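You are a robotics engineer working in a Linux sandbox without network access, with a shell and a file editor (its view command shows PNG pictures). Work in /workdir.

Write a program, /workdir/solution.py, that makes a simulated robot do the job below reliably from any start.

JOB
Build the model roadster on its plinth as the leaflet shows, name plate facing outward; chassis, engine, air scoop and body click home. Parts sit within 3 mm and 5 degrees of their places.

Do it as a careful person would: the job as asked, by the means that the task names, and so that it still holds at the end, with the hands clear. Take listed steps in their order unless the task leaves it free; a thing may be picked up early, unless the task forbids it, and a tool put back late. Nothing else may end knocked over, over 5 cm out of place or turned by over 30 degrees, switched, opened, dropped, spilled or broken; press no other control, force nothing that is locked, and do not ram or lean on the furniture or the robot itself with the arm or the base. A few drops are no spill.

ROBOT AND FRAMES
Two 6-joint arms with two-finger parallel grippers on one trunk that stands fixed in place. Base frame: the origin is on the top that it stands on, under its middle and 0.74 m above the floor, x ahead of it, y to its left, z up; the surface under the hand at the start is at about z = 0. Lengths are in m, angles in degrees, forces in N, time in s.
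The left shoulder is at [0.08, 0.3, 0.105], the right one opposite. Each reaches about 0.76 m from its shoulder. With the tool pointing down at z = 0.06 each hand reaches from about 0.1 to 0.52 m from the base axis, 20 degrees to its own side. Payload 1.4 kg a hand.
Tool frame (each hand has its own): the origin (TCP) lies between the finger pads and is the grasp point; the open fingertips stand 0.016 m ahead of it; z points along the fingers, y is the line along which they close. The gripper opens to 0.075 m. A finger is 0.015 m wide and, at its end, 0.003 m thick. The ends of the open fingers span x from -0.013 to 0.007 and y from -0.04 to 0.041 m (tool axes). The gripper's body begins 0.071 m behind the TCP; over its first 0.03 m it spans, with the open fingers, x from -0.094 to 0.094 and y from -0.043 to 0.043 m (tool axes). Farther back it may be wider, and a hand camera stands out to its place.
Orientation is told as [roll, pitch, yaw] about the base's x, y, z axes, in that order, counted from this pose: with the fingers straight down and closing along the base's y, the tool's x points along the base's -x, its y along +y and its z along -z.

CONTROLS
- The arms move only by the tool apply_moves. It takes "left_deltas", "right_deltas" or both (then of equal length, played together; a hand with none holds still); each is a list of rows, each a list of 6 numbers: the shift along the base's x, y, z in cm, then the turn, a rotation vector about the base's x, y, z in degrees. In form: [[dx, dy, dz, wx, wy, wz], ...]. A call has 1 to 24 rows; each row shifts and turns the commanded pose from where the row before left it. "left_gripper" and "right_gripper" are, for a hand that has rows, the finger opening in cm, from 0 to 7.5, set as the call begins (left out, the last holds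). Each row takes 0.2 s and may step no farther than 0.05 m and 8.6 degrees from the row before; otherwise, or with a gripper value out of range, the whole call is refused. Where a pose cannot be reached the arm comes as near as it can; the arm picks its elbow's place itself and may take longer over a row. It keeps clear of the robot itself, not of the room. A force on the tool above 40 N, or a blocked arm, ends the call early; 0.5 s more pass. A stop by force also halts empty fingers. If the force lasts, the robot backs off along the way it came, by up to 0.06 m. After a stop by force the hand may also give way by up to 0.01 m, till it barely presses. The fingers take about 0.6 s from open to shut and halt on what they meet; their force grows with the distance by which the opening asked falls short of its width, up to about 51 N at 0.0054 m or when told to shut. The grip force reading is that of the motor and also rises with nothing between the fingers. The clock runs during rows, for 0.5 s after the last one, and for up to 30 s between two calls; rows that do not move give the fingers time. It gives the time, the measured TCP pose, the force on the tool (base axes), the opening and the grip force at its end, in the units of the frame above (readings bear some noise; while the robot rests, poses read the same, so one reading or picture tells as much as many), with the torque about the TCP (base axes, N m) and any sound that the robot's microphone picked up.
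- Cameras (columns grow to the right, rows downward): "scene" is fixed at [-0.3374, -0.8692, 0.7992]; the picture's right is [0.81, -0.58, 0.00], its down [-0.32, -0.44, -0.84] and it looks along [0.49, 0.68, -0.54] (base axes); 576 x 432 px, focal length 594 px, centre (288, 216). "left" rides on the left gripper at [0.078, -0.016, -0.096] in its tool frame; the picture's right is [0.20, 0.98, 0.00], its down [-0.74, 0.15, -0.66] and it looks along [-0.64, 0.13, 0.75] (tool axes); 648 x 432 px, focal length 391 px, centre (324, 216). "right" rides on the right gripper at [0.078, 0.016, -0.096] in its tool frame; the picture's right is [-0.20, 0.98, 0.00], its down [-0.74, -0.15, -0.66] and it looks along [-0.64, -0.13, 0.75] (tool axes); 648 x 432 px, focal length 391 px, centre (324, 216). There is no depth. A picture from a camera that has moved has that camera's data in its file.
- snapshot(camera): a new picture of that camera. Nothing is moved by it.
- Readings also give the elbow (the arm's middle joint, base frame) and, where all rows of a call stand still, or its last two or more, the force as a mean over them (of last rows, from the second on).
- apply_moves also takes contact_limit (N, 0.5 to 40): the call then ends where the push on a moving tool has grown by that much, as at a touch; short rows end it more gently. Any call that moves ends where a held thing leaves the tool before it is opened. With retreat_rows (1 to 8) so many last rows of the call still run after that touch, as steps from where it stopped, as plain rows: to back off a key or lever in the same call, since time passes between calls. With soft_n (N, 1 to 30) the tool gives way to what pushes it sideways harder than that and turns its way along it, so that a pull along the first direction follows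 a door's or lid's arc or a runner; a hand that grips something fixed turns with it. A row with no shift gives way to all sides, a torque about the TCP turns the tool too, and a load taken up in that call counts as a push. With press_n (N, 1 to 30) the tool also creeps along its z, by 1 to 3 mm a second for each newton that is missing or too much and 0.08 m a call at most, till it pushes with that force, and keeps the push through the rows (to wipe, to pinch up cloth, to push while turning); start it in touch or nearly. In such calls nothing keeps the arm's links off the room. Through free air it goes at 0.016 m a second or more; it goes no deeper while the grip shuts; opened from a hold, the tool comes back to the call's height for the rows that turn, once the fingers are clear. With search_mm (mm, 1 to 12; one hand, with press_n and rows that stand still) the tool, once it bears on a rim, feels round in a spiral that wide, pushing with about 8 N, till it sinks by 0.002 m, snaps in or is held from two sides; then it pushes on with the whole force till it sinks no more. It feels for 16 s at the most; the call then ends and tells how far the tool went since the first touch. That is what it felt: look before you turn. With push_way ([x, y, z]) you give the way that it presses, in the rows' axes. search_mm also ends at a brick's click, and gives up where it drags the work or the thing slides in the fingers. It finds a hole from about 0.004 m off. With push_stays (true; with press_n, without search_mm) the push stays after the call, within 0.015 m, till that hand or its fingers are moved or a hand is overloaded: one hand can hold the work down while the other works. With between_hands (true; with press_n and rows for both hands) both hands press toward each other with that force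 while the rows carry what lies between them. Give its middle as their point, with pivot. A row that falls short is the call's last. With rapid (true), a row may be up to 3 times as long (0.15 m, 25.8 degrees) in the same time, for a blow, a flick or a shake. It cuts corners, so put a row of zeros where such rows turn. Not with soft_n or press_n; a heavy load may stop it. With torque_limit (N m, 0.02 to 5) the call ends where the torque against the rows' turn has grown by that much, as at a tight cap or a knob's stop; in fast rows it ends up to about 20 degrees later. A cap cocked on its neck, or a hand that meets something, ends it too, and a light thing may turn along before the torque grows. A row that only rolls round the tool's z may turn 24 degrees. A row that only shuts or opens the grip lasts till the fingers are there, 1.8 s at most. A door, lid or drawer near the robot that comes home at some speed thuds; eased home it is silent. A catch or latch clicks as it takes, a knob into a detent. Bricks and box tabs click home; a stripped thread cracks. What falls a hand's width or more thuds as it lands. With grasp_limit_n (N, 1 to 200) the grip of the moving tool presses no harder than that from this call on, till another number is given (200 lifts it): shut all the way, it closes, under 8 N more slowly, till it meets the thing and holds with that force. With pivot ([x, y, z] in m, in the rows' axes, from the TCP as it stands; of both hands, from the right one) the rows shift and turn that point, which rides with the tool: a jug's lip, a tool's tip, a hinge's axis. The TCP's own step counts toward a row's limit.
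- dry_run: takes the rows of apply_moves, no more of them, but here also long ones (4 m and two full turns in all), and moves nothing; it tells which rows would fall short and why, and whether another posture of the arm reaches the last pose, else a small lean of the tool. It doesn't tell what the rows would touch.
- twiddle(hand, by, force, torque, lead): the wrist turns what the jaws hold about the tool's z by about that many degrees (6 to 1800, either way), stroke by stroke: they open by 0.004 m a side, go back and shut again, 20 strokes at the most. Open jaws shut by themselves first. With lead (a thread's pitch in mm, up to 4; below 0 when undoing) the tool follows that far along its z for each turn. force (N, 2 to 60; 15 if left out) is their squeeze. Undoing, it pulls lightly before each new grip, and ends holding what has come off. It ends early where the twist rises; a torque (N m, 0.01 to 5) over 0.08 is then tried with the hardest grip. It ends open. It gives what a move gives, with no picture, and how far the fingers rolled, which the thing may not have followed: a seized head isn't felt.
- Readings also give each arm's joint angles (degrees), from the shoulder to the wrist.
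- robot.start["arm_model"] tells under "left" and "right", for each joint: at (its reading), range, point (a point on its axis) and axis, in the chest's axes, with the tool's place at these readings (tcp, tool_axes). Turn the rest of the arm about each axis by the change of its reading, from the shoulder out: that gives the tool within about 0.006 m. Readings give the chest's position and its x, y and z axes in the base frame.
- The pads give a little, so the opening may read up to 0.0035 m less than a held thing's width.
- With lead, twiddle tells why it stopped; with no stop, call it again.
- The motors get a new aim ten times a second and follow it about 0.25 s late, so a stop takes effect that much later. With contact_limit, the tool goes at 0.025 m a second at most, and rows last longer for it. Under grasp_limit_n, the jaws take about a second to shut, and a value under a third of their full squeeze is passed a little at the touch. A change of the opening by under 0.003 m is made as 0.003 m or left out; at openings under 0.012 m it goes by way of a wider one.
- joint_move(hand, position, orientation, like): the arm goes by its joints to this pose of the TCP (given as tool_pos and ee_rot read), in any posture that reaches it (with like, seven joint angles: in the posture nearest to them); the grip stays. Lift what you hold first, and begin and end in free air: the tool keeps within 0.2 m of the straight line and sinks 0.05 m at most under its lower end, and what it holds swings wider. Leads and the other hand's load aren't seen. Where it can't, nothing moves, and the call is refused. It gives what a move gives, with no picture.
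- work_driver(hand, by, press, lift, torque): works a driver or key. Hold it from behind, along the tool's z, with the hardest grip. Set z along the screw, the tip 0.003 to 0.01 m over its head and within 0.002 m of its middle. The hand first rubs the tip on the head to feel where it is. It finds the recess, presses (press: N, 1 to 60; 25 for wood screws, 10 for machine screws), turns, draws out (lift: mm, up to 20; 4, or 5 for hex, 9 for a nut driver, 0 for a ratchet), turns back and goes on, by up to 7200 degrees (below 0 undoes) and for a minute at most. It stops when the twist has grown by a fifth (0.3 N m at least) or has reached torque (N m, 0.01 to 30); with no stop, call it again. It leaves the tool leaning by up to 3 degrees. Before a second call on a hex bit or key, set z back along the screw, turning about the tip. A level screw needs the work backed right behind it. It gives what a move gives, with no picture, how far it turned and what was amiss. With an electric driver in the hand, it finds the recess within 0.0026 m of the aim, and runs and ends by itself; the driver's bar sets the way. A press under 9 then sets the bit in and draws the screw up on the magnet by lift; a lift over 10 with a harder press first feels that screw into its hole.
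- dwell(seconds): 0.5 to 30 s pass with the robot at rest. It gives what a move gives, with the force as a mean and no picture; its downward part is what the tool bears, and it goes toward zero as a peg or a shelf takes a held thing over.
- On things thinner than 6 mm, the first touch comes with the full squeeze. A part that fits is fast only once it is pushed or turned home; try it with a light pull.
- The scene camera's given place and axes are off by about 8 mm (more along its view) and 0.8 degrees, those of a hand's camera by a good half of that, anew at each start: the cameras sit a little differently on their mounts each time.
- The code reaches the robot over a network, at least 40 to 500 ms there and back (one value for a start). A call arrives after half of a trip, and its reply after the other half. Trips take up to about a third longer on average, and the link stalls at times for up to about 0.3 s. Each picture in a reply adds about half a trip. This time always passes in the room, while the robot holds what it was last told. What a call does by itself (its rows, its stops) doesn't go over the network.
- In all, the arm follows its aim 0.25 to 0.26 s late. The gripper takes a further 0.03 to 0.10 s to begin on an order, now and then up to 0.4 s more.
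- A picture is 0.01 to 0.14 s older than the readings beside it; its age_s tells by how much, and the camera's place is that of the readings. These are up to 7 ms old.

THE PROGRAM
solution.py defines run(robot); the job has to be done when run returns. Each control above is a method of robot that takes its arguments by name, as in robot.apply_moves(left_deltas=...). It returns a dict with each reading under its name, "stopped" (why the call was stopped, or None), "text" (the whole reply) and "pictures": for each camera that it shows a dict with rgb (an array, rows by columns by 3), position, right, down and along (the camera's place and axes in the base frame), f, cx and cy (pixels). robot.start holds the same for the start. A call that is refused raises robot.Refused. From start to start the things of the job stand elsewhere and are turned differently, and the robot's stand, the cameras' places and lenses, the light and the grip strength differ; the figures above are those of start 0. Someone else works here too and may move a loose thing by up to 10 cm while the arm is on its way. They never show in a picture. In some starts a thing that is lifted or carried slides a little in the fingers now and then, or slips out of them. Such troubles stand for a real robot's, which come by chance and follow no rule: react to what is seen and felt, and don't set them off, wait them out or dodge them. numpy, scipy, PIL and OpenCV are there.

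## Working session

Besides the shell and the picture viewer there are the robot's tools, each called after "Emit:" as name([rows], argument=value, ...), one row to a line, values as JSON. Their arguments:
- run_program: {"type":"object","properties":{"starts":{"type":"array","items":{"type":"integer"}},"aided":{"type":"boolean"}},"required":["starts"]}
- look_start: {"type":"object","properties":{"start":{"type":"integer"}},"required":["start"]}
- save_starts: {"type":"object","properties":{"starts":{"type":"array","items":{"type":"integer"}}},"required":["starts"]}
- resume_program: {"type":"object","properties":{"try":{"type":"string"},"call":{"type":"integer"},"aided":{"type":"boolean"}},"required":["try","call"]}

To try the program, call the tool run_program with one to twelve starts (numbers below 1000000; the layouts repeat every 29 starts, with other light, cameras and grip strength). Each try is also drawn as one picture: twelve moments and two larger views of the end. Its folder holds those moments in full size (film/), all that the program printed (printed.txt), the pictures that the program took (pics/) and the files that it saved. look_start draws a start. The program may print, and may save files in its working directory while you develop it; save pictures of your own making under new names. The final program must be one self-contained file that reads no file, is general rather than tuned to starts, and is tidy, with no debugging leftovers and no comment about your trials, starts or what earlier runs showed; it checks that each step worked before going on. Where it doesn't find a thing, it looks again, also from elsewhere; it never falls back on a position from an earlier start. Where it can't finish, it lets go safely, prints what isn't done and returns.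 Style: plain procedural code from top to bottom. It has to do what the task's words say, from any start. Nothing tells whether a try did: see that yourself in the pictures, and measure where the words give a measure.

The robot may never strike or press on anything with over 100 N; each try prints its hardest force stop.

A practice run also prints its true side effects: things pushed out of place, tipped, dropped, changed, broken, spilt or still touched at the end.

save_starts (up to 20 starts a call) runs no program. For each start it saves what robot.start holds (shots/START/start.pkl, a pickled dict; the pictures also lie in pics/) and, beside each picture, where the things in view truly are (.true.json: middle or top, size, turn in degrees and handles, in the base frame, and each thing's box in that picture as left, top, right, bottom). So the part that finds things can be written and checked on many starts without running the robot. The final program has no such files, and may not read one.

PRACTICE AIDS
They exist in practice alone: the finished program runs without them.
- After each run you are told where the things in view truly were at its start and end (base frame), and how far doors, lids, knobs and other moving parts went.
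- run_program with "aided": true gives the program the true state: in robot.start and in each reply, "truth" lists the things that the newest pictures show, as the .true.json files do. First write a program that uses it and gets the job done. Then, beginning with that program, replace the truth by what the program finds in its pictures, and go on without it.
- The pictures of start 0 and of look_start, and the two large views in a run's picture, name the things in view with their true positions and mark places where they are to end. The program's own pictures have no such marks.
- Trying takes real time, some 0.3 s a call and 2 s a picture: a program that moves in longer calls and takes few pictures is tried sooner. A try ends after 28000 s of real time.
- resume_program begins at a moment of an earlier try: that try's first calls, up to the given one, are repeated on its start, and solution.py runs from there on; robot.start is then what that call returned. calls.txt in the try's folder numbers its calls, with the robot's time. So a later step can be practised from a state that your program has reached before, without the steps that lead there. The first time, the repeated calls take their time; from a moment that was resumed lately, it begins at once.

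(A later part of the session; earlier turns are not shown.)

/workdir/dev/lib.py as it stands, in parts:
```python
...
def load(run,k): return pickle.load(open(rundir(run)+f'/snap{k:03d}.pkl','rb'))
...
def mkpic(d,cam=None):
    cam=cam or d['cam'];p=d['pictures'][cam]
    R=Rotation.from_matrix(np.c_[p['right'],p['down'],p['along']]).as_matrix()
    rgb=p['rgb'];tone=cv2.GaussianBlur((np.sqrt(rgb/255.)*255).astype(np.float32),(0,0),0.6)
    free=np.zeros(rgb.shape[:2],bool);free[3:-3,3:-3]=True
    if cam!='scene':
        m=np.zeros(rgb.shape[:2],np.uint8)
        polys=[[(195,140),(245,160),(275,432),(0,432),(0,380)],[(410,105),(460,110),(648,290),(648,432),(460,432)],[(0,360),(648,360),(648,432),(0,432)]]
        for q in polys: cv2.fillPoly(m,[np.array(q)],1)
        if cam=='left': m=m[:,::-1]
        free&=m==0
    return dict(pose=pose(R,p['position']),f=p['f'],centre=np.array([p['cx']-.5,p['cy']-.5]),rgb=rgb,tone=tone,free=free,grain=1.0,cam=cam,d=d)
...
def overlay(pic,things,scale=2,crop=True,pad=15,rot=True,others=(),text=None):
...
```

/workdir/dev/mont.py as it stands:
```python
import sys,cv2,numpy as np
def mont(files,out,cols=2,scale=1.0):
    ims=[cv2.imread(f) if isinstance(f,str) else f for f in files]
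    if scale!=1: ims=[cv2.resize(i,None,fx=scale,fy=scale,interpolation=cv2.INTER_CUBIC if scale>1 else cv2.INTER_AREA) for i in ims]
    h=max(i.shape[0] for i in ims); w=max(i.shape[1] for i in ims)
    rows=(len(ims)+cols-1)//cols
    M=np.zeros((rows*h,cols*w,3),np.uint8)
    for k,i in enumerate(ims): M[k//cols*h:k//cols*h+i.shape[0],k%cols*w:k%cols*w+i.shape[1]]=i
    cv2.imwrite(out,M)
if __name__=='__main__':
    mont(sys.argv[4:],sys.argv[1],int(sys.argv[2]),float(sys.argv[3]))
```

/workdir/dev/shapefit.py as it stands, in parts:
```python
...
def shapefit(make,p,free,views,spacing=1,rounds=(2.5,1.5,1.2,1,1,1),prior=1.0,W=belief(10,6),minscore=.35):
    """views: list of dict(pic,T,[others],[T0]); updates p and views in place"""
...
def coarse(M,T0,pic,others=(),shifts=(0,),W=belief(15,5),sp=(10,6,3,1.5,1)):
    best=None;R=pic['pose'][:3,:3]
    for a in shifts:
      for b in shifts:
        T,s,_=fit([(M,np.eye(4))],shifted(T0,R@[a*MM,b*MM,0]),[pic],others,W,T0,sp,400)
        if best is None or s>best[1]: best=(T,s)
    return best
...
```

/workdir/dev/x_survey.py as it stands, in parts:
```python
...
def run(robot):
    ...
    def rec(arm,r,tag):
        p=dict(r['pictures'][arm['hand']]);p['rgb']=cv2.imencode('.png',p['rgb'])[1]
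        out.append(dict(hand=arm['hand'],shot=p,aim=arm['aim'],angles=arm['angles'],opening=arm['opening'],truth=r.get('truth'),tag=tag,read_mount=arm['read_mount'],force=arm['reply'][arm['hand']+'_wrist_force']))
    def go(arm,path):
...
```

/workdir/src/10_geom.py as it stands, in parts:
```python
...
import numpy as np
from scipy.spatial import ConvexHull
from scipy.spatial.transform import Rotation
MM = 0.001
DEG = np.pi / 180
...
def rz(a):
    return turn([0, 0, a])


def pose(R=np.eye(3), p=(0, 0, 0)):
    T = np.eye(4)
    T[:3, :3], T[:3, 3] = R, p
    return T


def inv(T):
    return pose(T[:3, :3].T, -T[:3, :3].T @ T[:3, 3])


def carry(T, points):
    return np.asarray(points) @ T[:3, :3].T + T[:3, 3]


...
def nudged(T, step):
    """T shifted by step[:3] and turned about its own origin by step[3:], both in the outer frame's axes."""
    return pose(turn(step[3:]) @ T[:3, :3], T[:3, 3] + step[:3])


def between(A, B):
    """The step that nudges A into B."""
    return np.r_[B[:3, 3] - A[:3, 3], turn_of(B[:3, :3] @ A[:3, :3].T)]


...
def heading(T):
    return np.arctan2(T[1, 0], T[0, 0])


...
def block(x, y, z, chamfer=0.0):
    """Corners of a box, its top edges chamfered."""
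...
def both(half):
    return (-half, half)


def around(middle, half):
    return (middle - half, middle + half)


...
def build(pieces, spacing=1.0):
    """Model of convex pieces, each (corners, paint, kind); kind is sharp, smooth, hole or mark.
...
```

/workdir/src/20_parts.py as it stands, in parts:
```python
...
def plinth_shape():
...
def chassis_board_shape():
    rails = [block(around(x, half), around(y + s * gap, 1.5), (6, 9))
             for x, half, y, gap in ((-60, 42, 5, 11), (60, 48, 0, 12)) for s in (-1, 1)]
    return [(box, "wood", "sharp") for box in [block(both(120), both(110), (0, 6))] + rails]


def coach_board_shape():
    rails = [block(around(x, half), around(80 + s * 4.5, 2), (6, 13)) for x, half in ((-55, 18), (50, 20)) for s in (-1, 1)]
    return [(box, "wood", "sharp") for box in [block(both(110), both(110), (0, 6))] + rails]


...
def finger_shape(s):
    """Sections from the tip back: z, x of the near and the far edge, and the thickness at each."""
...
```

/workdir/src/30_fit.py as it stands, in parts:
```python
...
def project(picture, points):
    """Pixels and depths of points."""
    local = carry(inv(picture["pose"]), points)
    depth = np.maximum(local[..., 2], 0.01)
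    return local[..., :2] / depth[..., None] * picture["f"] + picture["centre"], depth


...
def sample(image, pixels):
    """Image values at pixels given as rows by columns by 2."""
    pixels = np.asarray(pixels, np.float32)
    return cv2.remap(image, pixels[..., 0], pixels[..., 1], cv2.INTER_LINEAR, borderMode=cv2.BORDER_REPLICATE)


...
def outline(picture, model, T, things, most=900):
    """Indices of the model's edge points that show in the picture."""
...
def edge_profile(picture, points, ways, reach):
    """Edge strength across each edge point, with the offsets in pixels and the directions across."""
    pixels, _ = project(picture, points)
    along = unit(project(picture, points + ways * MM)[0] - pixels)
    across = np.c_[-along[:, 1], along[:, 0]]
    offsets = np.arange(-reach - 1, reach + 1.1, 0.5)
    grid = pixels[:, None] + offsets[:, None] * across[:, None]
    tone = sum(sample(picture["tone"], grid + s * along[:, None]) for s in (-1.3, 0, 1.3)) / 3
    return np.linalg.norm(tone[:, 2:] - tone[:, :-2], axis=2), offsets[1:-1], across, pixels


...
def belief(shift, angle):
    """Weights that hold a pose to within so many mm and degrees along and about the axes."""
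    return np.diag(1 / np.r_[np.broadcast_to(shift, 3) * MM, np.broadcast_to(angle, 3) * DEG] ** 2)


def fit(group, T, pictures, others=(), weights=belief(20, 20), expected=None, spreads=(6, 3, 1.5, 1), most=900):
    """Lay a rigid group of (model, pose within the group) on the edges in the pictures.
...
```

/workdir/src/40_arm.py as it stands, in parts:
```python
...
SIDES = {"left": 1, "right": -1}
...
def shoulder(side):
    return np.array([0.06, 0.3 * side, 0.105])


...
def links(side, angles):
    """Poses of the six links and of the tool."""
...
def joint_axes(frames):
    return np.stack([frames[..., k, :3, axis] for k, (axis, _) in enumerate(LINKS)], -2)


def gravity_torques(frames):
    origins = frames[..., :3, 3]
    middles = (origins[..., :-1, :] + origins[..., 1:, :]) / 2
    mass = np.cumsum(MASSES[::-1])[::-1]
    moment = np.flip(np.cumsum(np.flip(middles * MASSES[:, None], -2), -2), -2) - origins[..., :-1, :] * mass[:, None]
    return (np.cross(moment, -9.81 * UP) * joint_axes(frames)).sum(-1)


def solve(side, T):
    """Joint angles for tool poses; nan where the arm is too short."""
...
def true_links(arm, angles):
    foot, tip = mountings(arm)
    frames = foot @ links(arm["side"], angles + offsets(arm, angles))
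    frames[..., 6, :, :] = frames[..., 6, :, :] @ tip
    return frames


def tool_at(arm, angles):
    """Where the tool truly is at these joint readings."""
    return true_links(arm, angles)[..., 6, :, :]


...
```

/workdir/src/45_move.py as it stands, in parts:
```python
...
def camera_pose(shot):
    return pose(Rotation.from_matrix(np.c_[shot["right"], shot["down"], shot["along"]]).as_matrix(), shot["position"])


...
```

```bash
cd /workdir; python3 - <<'E'
s=open('src/30_fit.py').read()
s=s.replace("""    tone = sum(sample(picture["tone"], grid + s * along[:, None]) for s in (-1.3, 0, 1.3)) / 3
""","""    tone = sum(sample(picture["tone"], grid + s * along[:, None]).astype(np.float32) for s in (-1.3, 0, 1.3)) / (3 * 256)
""")
open('src/30_fit.py','w').write(s)
s=open('dev/lib.py').read()
s=s.replace("tone=cv2.GaussianBlur((np.sqrt(rgb/255.)*255).astype(np.float32),(0,0),0.6)","tone=cv2.GaussianBlur((np.sqrt(rgb/255.)*255*256).astype(np.uint16),(0,0),0.6)")
s+='''
NAMES={'model plinth':'plinth','thin-tyred axle':'front axle','fat-tyred axle':'rear axle','model radiator':'radiator','bucket seat':'seat','spare wheel':'spare wheel','model windscreen':'windscreen','name plate':'name plate','model chassis':'chassis','model engine':'engine','air scoop':'air scoop','roadster body':'body','chassis parts board':'chassis board','coach parts board':'coach board','roadster leaflet':'leaflet'}
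def survey_data(d):
    D=pickle.load(open(d+'/data.pkl','rb'));tr={}
    for r in D:
        r['shot']['rgb']=cv2.imdecode(r['shot']['rgb'],1)
        for t in r['truth'] or []:
            if t['name'] in NAMES: tr[(t['name'],tuple(np.round(t['centre'],2)))]=dict(t,kind=NAMES[t['name']])
    arms={r['hand']:dict(hand=r['hand'],side=SIDES[r['hand']],errors=np.zeros(24),read_mount=r['read_mount'],mount=r['read_mount'],white=None) for r in D}
    return D,arms,list(tr.values())
def truth_pose(t,M):
    R=rz(t['yaw']*DEG);return pose(R,np.array(t['centre'])-R@M['middle'])
SC=np.r_[[MM]*3,[DEG]*3]
'''
open('dev/lib.py','w').write(s)
E
cat > src/50_see.py <<'E'


# ---------------------------------------------------------------- pictures and the arms' own errors

TONES = (np.sqrt(np.arange(256) / 255) * 255 * 256).astype(np.uint16)
EXPECTED_ERRORS = np.r_[[8 * MM] * 3, [0.7 * DEG] * 3, np.radians([1, 1, 1, 2.5, 2.5, 2.5]),
                        np.radians([0.01, 0.1, 0.1, 0.5, 0.5, 0.01]), [1.5 * MM] * 3, [0.4 * DEG] * 3]
WOBBLE = np.diag(np.repeat([0.5 * MM, 0.15 * DEG], 3) ** 2)


def new_picture(arm, shot, opening):
    angles = solve(arm["side"], camera_pose(shot) @ inv(arm["read_mount"]))
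    picture = {"arm": arm, "angles": angles, "opening": opening, "rgb": shot["rgb"], "f": shot["f"], "grain": 1.0,
               "centre": np.array([shot["cx"], shot["cy"]]) - 0.5, "pose": tool_at(arm, angles) @ arm["mount"],
               "tone": cv2.GaussianBlur(TONES[shot["rgb"]], (0, 0), 0.6)}
    picture["free"] = beside_gripper(picture)
    return picture


def beside_gripper(picture):
    """Mask of the pixels that the camera's own gripper leaves free."""
    own = dict(picture, pose=picture["arm"]["mount"])
    mask = np.zeros(picture["rgb"].shape[:2], np.uint8)
    pieces = [corners * MM + (0, s * picture["opening"] / 2, 0) for s in (-1, 1) for corners, _, _ in finger_shape(s)]
    for corners in pieces + [block((-93, 12), both(46), (-85, -69)) * MM]:
        cv2.fillConvexPoly(mask, cv2.convexHull(np.rint(project(own, corners)[0]).astype(np.int32)), 1)
    mask[[0, -1]] = mask[:, [0, -1]] = 1
    return cv2.dilate(mask, np.ones((7, 7), np.uint8)) == 0


def find_mount(arm, pictures):
    """Find how the camera sits on its gripper from the outline of the fingers."""
    free = np.zeros(pictures[0]["free"].shape, bool)
    free[3:300, 3:-3] = True
    tone = np.mean([picture["tone"] for picture in pictures], 0, dtype=np.float32)
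    still = dict(pictures[0], pose=arm["read_mount"], free=free, tone=tone)
    fingers = [(build(finger_shape(s), 1.5), pose(p=(0, s * still["opening"] / 2, 0))) for s in (-1, 1)]
    begins = [pose(p=arm["read_mount"][:3, :3] @ (x, y, z) * MM) for x in (-5, 0, 5) for y in (-5, 0, 5) for z in (-9, 0, 9)]
    fits = [fit(fingers, T, [still], (), belief(12, 0.5), np.eye(4), (8, 4, 2), 120) for T in begins]
    T = fit(fingers, max(fits, key=lambda f: f[1])[0], [still], (), belief(12, 0.5), np.eye(4), (1.5, 1, 1))[0]
    arm["mount"] = inv(T) @ arm["read_mount"]
    for picture in pictures:
        picture["free"] = beside_gripper(picture)
        picture["pose"] = tool_at(arm, picture["angles"]) @ arm["mount"]


def error_effects(arm, angles, point):
    """How each of the arm's errors moves and turns a thing at this point that the camera sees."""
    frames = true_links(arm, angles)

    def turning(axes, origins):
        return np.c_[np.cross(axes, point - origins), axes]

    def sliding(axes):
        return np.c_[axes, 0 * axes]

    joints, tool_axes = turning(joint_axes(frames), frames[:6, :3, 3]), frames[6, :3, :3].T
    sag = joints * gravity_torques(links(arm["side"], angles))[:, None]
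    return np.vstack([sliding(np.eye(3)), turning(np.eye(3), shoulder(arm["side"])), joints, sag,
                      sliding(tool_axes), turning(tool_axes, frames[6, :3, 3])]).T


def sighting(picture, mark, T, firmness):
    """Record that a picture shows a landmark at pose T."""
    return {"arm": picture["arm"], "angles": picture["angles"], "mark": mark, "local": inv(picture["pose"]) @ T,
            "weights": firmness @ np.linalg.inv(np.eye(6) + WOBBLE @ firmness)}


def calibrate(arms, sightings, rounds=4):
    """Adjust the arms' errors and the poses of the landmarks, which lie flat on the table, until all sightings agree."""
    marks = list({id(s["mark"]): s["mark"] for s in sightings}.values())
    first = {id(arm): 24 * k for k, arm in enumerate(arms)} | {id(mark): 48 + 6 * k for k, mark in enumerate(marks)}
    flat = belief((500, 500, 0.1), (0.03, 0.03, 90))
    for k in range(rounds):
        H = block_diag(*[np.diag(EXPECTED_ERRORS ** -2)] * 2, *[flat] * len(marks))
        pull = H @ np.concatenate([-arm["errors"] for arm in arms] + [between(m["pose"], levelled(m["pose"])) for m in marks])
        for s in sightings:
            arm, mark = s["arm"], s["mark"]
            miss = between(tool_at(arm, s["angles"]) @ arm["mount"] @ s["local"], mark["pose"])
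            s["misfit"] = miss @ s["weights"] @ miss
            weights = s["weights"] / (1 + s["misfit"] / (15 * 8 ** max(rounds - 3 - k, 0)))
            J = np.c_[error_effects(arm, s["angles"], mark["pose"][:3, 3]), -np.eye(6)]
            index = np.r_[first[id(arm)] + np.arange(24), first[id(mark)] + np.arange(6)]
            H[np.ix_(index, index)] += J.T @ weights @ J
            pull[index] += J.T @ weights @ miss
        step = np.linalg.solve(H, pull)
        for arm in arms:
            arm["errors"] = arm["errors"] + step[first[id(arm)]:][:24]
        for mark in marks:
            mark["pose"] = nudged(mark["pose"], step[first[id(mark)]:][:6])


def levelled(T, z=0.0):
    return pose(rz(heading(T)), (T[0, 3], T[1, 3], z))
E
sed -i 's/^from scipy.spatial import ConvexHull/from scipy.linalg import block_diag\nfrom scipy.spatial import ConvexHull/' src/10_geom.py
cat > dev/c1.py <<'E'
from shapefit import *
import time
MOD={'plinth':build(plinth_shape(),2),'chassis board':build(chassis_board_shape()[:1],3),'coach board':build(coach_board_shape()[:1],3)}
def truecal(d):
    D,arms,tr=survey_data(d)
    pics=[dict(new_picture(arms[r['hand']],r['shot'],r['opening']),cam=r['hand'],r=r) for r in D]
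    for h,arm in arms.items(): find_mount(arm,[p for p in pics if p['arm'] is arm])
    marks={t['kind']:dict(pose=levelled(truth_pose(t,MOD[t['kind']]))) for t in tr if t['kind'] in MOD}
    for it in range(4):
        S=[]
        for p in pics:
            p['pose']=tool_at(p['arm'],p['angles'])@p['arm']['mount']
            for n,m in marks.items():
                M=MOD[n];i=outline(p,M,m['pose'],[(M,m['pose'])])
                if len(i)<60: continue
                if it==0: T,s=coarse(M,m['pose'],p,shifts=(-12,0,12),W=belief(15,3))
                else: T=m['pose']
                T,s,F=fit([(M,np.eye(4))],T,[p],(),belief(5,2),m['pose'],(6,3,1.5,1) if it==1 else (2,1,1))
                if s>.5: S.append(dict(sighting(p,m,T,F),s=s,n=n))
        calibrate(list(arms.values()),S,6)
    for p in pics: p['pose']=tool_at(p['arm'],p['angles'])@p['arm']['mount']
    return D,arms,tr,pics,marks,S
if __name__=='__main__':
  for d in sorted(glob.glob('/workdir/runs/009*')+glob.glob('/workdir/runs/010*')):
    t0=time.time();D,arms,tr,pics,marks,S=truecal(d)
    print(d,round(time.time()-t0),len(S),np.sort([s['misfit'] for s in S]).round().astype(int))
    for h,a in arms.items(): print('  ',h,'mount',(between(np.eye(4),a['read_mount']@inv(a['mount']))/SC).round(1),'B',(a['errors'][:6]/SC).round(1),'J',(a['errors'][6:12]/DEG).round(1),'S',(a['errors'][13:17]/DEG).round(2),'X',(a['errors'][18:]/SC).round(1))
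    print('  ',[(between(truth_pose(t,MOD[t['kind']]),marks[t['kind']]['pose'])/SC)[[0,1,5]].round(1) for t in tr if t['kind'] in MOD])
    pickle.dump(({h:(a['errors'],a['mount']) for h,a in arms.items()},{n:m['pose'] for n,m in marks.items()}),open(d+'/truecal.pkl','wb'))
E
cd dev; OMP_NUM_THREADS=1 python3 c1.py
```

```text
/workdir/runs/009_start1 33 29 [ 0  0  0  0  0  0  0  0  0  1  1  1  1  1  1  1  1  1  1  1  1  2  2  2  2  2  5  8 17]
   left mount [ 1.2 -1.2 -1.1  0.1  0.4 -0.2] B [ 3.8 -2.1 -1.6  0.  -0.6  0.1] J [ 0.2  0.2  0.2  0.3  1.8 -0.2] S [-0.01  0.03  0.3   0.02] X [-1.4  0.7 -2.   0.2 -0.1 -0. ]
   right mount [ 0.2 -2.4 -3.5  0.1  0.1  0.1] B [-3.8  2.1  1.8 -0.4 -0.1  0.2] J [ 0.4 -0.2 -0.4 -3.5  0.5  1.8] S [0.   0.01 0.45 0.4 ] X [-0.3 -0.8 -1.3 -0.1 -0.  -0. ]
   [array([5.4, 2.7, 0.6]), array([0.6, 3. , 1.1]), array([9.7, 2.7, 1.4])]
/workdir/runs/010_start0 39 32 [ 0  0  0  0  0  0  1  1  1  1  1  1  1  1  1  1  1  1  1  1  2  2  2  2  2  3  4  4 10 13 15 17]
   left mount [-6.   0.7  0.9 -0.2  0.3  0. ] B [-0.1 -0.5 -0.3  0.1 -0.7 -0.1] J [-0.3  0.1 -0.3 -2.7  0.4 -0.8] S [0.03 0.04 0.1  0.12] X [-1.5 -0.2 -1.4  0.1  0.   0. ]
   right mount [1.9 1.6 2.8 0.  0.4 0. ] B [ 0.1  0.5 -0.8  0.1 -0.9  0.1] J [ 0.3  0.6 -0.3 -2.2 -2.4 -2.1] S [0.   0.03 0.13 0.09] X [-0.1  0.5 -1.4 -0.  -0.2  0. ]
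   [array([11.6, -1. , -0.5]), array([12.7, -1.3, -0.2]), array([ 9.6, -1.9, -0.8])]
/workdir/runs/010_start12 36 32 [ 0  0  0  0  0  1  1  1  1  1  1  1  1  2  2  2  2  2  2  2  2  3  3  4  4  6  7  7  8  9  9 13]
   left mount [-2.2  4.9  2.5 -0.1  0.  -0.2] B [-1.   2.1 -3.9  0.2 -0.9  0.1] J [ 0.2 -0.   0.1  1.6 -1.1  0.4] S [ 0.03  0.02  0.11 -0.05] X [-0.7  0.4 -1.9  0.1 -0.  -0. ]
   right mount [ 3.   3.1 -7.2  0.2 -0.2 -0. ] B [ 1.  -2.1 -2.4  0.  -1.4 -0.2] J [-0.4  0.9 -0.2  2.5  1.5 -2.2] S [0.02 0.03 0.42 0.47] X [-1.3  0.4 -1.2  0.1  0.3  0. ]
   [array([-8.1,  1.1,  0.1]), array([-8.3,  0.8,  0.1]), array([-8.4,  0.5, -0.1])]
/workdir/runs/010_start17 27 32 [ 0  0  0  0  1  1  1  1  1  1  1  1  2  2  2  2  2  2  2  2  2  2  2  2  3  4  4  7  8 10 14 44]
   left mount [-6.4  0.1  4.2  0.1  0.   0. ] B [-6.  -0.6 -1.3 -0.  -0.3 -0.2] J [-0.3 -0.  -0.6 -2.   1.8 -2.3] S [-0.    0.04  0.25  0.14] X [-1.   0.5 -1.5 -0.2 -0.1  0. ]
   right mount [-2.2  0.8 -5.4  0.   0.2  0.1] B [ 6.   0.6 -0.7 -0.3 -1.  -0.3] J [-0.7  0.4  0.4 -0.1  2.8 -1.4] S [-0.    0.05  0.15  0.06] X [-0.8 -0.1 -1.4 -0.   0.   0. ]
   [array([ 4.5,  4.2, -0.3]), array([ 5.3,  4. , -0.1]), array([ 4.4,  3.9, -0.3])]
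/workdir/runs/010_start19 31 33 [ 0  0  0  0  1  1  1  1  1  1  1  1  1  1  1  2  2  2  2  2  2  2  2  3  3  3  3  3  3  4  4  5 13]
   left mount [-1.1  0.7 -1.7  0.   0.2 -0.1] B [ 2.  -1.3 -2.5  0.2 -1.1 -0.1] J [-0.1  0.7 -0.2  2.5  0.7 -3.5] S [0.02 0.04 0.22 0.26] X [-0.8 -0.1 -1.5 -0.   0.2  0.1]
   right mount [-3.   2.6 -1.  -0.5  0.3  0.4] B [-2.   1.3 -2.3 -0.2 -1.   0.2] J [ 0.4  0.4 -0.1  1.1 -1.6 -0.5] S [0.02 0.03 0.47 0.42] X [-0.8  0.6 -1.2 -0.   0.2 -0. ]
   [array([-7. ,  1.8,  0.4]), array([-6. ,  1.1,  0.2]), array([-7.9,  1.6,  0.2])]
/workdir/runs/010_start2 31 31 [ 0  0  0  0  0  0  0  1  1  1  1  1  1  1  1  1  1  1  2  2  2  2  2  2  2  3  5  5  7  9 17]
   left mount [ 10.5  -5.9 -10.1   0.3   0.1  -0.4] B [ 5.2 -1.4 -4.3  0.2 -0.5  0.1] J [ 0.3 -0.2 -0.4  2.2  1.6 -2.5] S [0.03 0.04 0.35 0.28] X [-0.1 -0.2 -1.8  0.1 -0.   0.1]
   right mount [-5.7 -2.   2.9 -0.2  0.1  0.1] B [-5.2  1.4 -0.  -0.1 -1.1  0.3] J [ 0.6  0.5  0.  -2.5 -0.4 -1.5] S [0.04 0.02 0.09 0.31] X [-0.8  0.  -1.6  0.1  0.2  0. ]
   [array([-0.6,  4.7,  0.8]), array([-4.1,  6.4,  0.9]), array([3.2, 5.3, 1.3])]
/workdir/runs/010_start4 39 34 [ 0  0  0  0  1  1  1  1  1  1  1  1  1  2  2  2  2  2  2  2  3  3  3  3  3  3  4  4  5  6  7  7 12 15]
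   left mount [ 1.5 -1.7  1.   0.2 -0.3 -0.1] B [-8.8 -0.9 -1.3  0.1 -0.9 -0.4] J [-0.7 -0.1 -0.3 -3.9  0.6  0.8] S [0.04 0.06 0.11 0.18] X [ 0.1  0.2 -1.6 -0.2  0.2 -0. ]
   right mount [-9.2 -1.2  5.8  0.2  0.   0.1] B [ 8.8  0.9 -1.  -0.3 -1.1 -0.4] J [-0.7  0.6  0.2  2.1 -0.2 -0.9] S [0.02 0.06 0.39 0.51] X [-1.2  0.2 -1.4 -0.   0.2  0. ]
   [array([ 4. , -4.4, -0.5]), array([ 8.4, -5. , -0.7]), array([ 0.3, -5.7, -0.9])]
```

```bash
cd /workdir/dev; cat >> lib.py <<'E'
def calibrated(d):
    D,arms,tr=survey_data(d);cal,marks=pickle.load(open(d+'/truecal.pkl','rb'))
    for h,(e,m) in cal.items(): arms[h].update(errors=e,mount=m)
    pics=[dict(new_picture(arms[r['hand']],r['shot'],r['opening']),cam=r['hand'],r=r) for r in D]
    MID={'plinth':[0,-.0075,0],'chassis board':[0,0,0],'coach board':[0,0,0]};A=[];B=[]
    for t in tr:
        if t['kind'] in MID: A.append(t['centre'][:2]);B.append(carry(marks[t['kind']],MID[t['kind']])[:2])
    A=np.array(A);B=np.array(B);a=A-A.mean(0);b=B-B.mean(0);yaw=np.arctan2((a[:,0]*b[:,1]-a[:,1]*b[:,0]).sum(),(a*b).sum())
    G=pose(rz(yaw));G[:2,3]=B.mean(0)-G[:2,:2]@A.mean(0)
    return arms,tr,pics,marks,G
RUNS=sorted(glob.glob('/workdir/runs/009*')+glob.glob('/workdir/runs/010*'))
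E
cat > m_board.py <<'E'
from shapefit import *
def G(p): return type('P',(),p)
def cb(p):
    g=G(p);return [(b,'wood','sharp') for b in [block(both(g.l),both(g.w),(0,g.h))]+[block(around(x,half),around(y+s*gap,g.rw),(g.h,g.rh)) for x,half,y,gap in((g.x1,g.l1,g.y1,g.g1),(g.x2,g.l2,g.y2,g.g2)) for s in(1,-1)]]
P={'chassis board':dict(l=120,w=110,h=6,rw=1.5,rh=9,x1=-64,l1=42,y1=6,g1=11,x2=60,l2=48,y2=4,g2=12),'coach board':dict(l=110,w=110,h=6,rw=2,rh=13,x1=-55,l1=18,y1=78,g1=4.3,x2=50,l2=20,y2=78,g2=4.3)}
V={n:[] for n in P}
for d in RUNS:
    arms,tr,pics,marks,Gw=calibrated(d)
    for n in P:
        M=build(cb(P[n]),3)
        for p in pics:
            if len(outline(p,M,marks[n],[]))>230: V[n].append(dict(pic=p,T=marks[n]))
    for t in tr:
        if t['kind'] in('spare wheel','windscreen','name plate'): print(t['kind'],(carry(inv(marks['coach board'])@Gw,t['centre'])/MM).round(1),end=' ')
        if 'axle' in t['kind']: print(t['kind'],(carry(inv(marks['chassis board'])@Gw,t['centre'])/MM).round(1),end=' ')
    print()
L=[]
for n in P:
    M=shapefit(cb,P[n],list(P[n]),V[n],2,rounds=(3,2.5,2,1.5,1.2,1,1,1),prior=3,W=belief(.7,.15))
    L+=[overlay(v['pic'],[(M,v['T'])],800) for v in sorted(V[n],key=lambda v:-v['s'])[:4:2]]
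mont(L,'/tmp/m.png',2)
E
export OMP_NUM_THREADS=1; python3 m_board.py
```

```text
front axle [-63.1   5.9  22. ] rear axle [61.   5.1 25. ] windscreen [-54.6  78.4  20. ] name plate [50.4 78.7 19. ] spare wheel [64.9  5.6 15. ] 
front axle [-80.6  60.4  22. ] rear axle [ 84.1 -72.1  25. ] spare wheel [65.   5.1 15. ] windscreen [-55.7  77.7  20. ] name plate [49.5 77.2 19. ] 
front axle [-63.3   6.   22. ] rear axle [60.9  4.1 25. ] spare wheel [64.7  5.1 15. ] windscreen [-55.4  78.   20. ] name plate [49.6 78.1 19. ] 
front axle [-74.   16.9  22. ] rear axle [60.   3.8 25. ] spare wheel [64.8  5.2 15. ] windscreen [-55.8  77.7  20. ] name plate [49.2 77.9 19. ] 
front axle [-64.   6.  22.] rear axle [60.  4. 25.] spare wheel [64.6  4.9 15. ] windscreen [-55.5  77.9  20. ] name plate [49.5 77.9 19. ] 
front axle [-63.6   6.1  22. ] rear axle [81.5 52.8 25. ] spare wheel [64.7  4.4 15. ] windscreen [-56.   77.5  20. ] name plate [49.7 77.3 19. ] 
front axle [-63.7   6.   22. ] rear axle [60.3  3.8 25. ] spare wheel [64.5  5.2 15. ] windscreen [-55.7  77.2  20. ] name plate [50.1 77.4 19. ] 
l=120.13(0.07) w=110.17(0.06) h=5.26(0.09) rw=1.58(0.02) rh=5.43(0.11) x1=-64.04(0.14) l1=41.12(0.13) y1=5.28(0.05) g1=11.93(0.03) x2=60.22(0.12) l2=47.26(0.11) y2=5.14(0.05) g2=12.89(0.03)
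scores [0.75 0.66 0.75 0.64 0.64 0.71 0.79 0.71 0.78 0.78 0.7  0.68 0.81 0.58 0.53 0.67 0.7  0.56 0.61 0.66 0.58 0.57 0.52 0.71 0.57 0.67 0.66 0.65 0.61 0.68 0.72 0.74 0.66 0.71 0.82 0.61 0.54 0.74 0.53
 0.54 0.81 0.54 0.6  0.54 0.74 0.55 0.59 0.71]
l=110.17(0.06) w=110.17(0.06) h=5.18(0.08) rw=1.76(0.03) rh=12.05(0.11) x1=-55.32(0.11) l1=16.74(0.09) y1=78.65(0.07) g1=4.56(0.04) x2=50.17(0.11) l2=19.85(0.10) y2=78.77(0.07) g2=4.66(0.04)
scores [0.8  0.64 0.58 0.57 0.68 0.62 0.7  0.72 0.79 0.67 0.72 0.67 0.79 0.63 0.67 0.65 0.68 0.66 0.58 0.66 0.67 0.58 0.64 0.7  0.71 0.7  0.75 0.7  0.73 0.74 0.73 0.66 0.64 0.67 0.75 0.78 0.75 0.63 0.75
 0.74 0.72 0.74 0.79 0.72 0.77 0.65 0.7  0.76 0.7  0.71 0.78]
```

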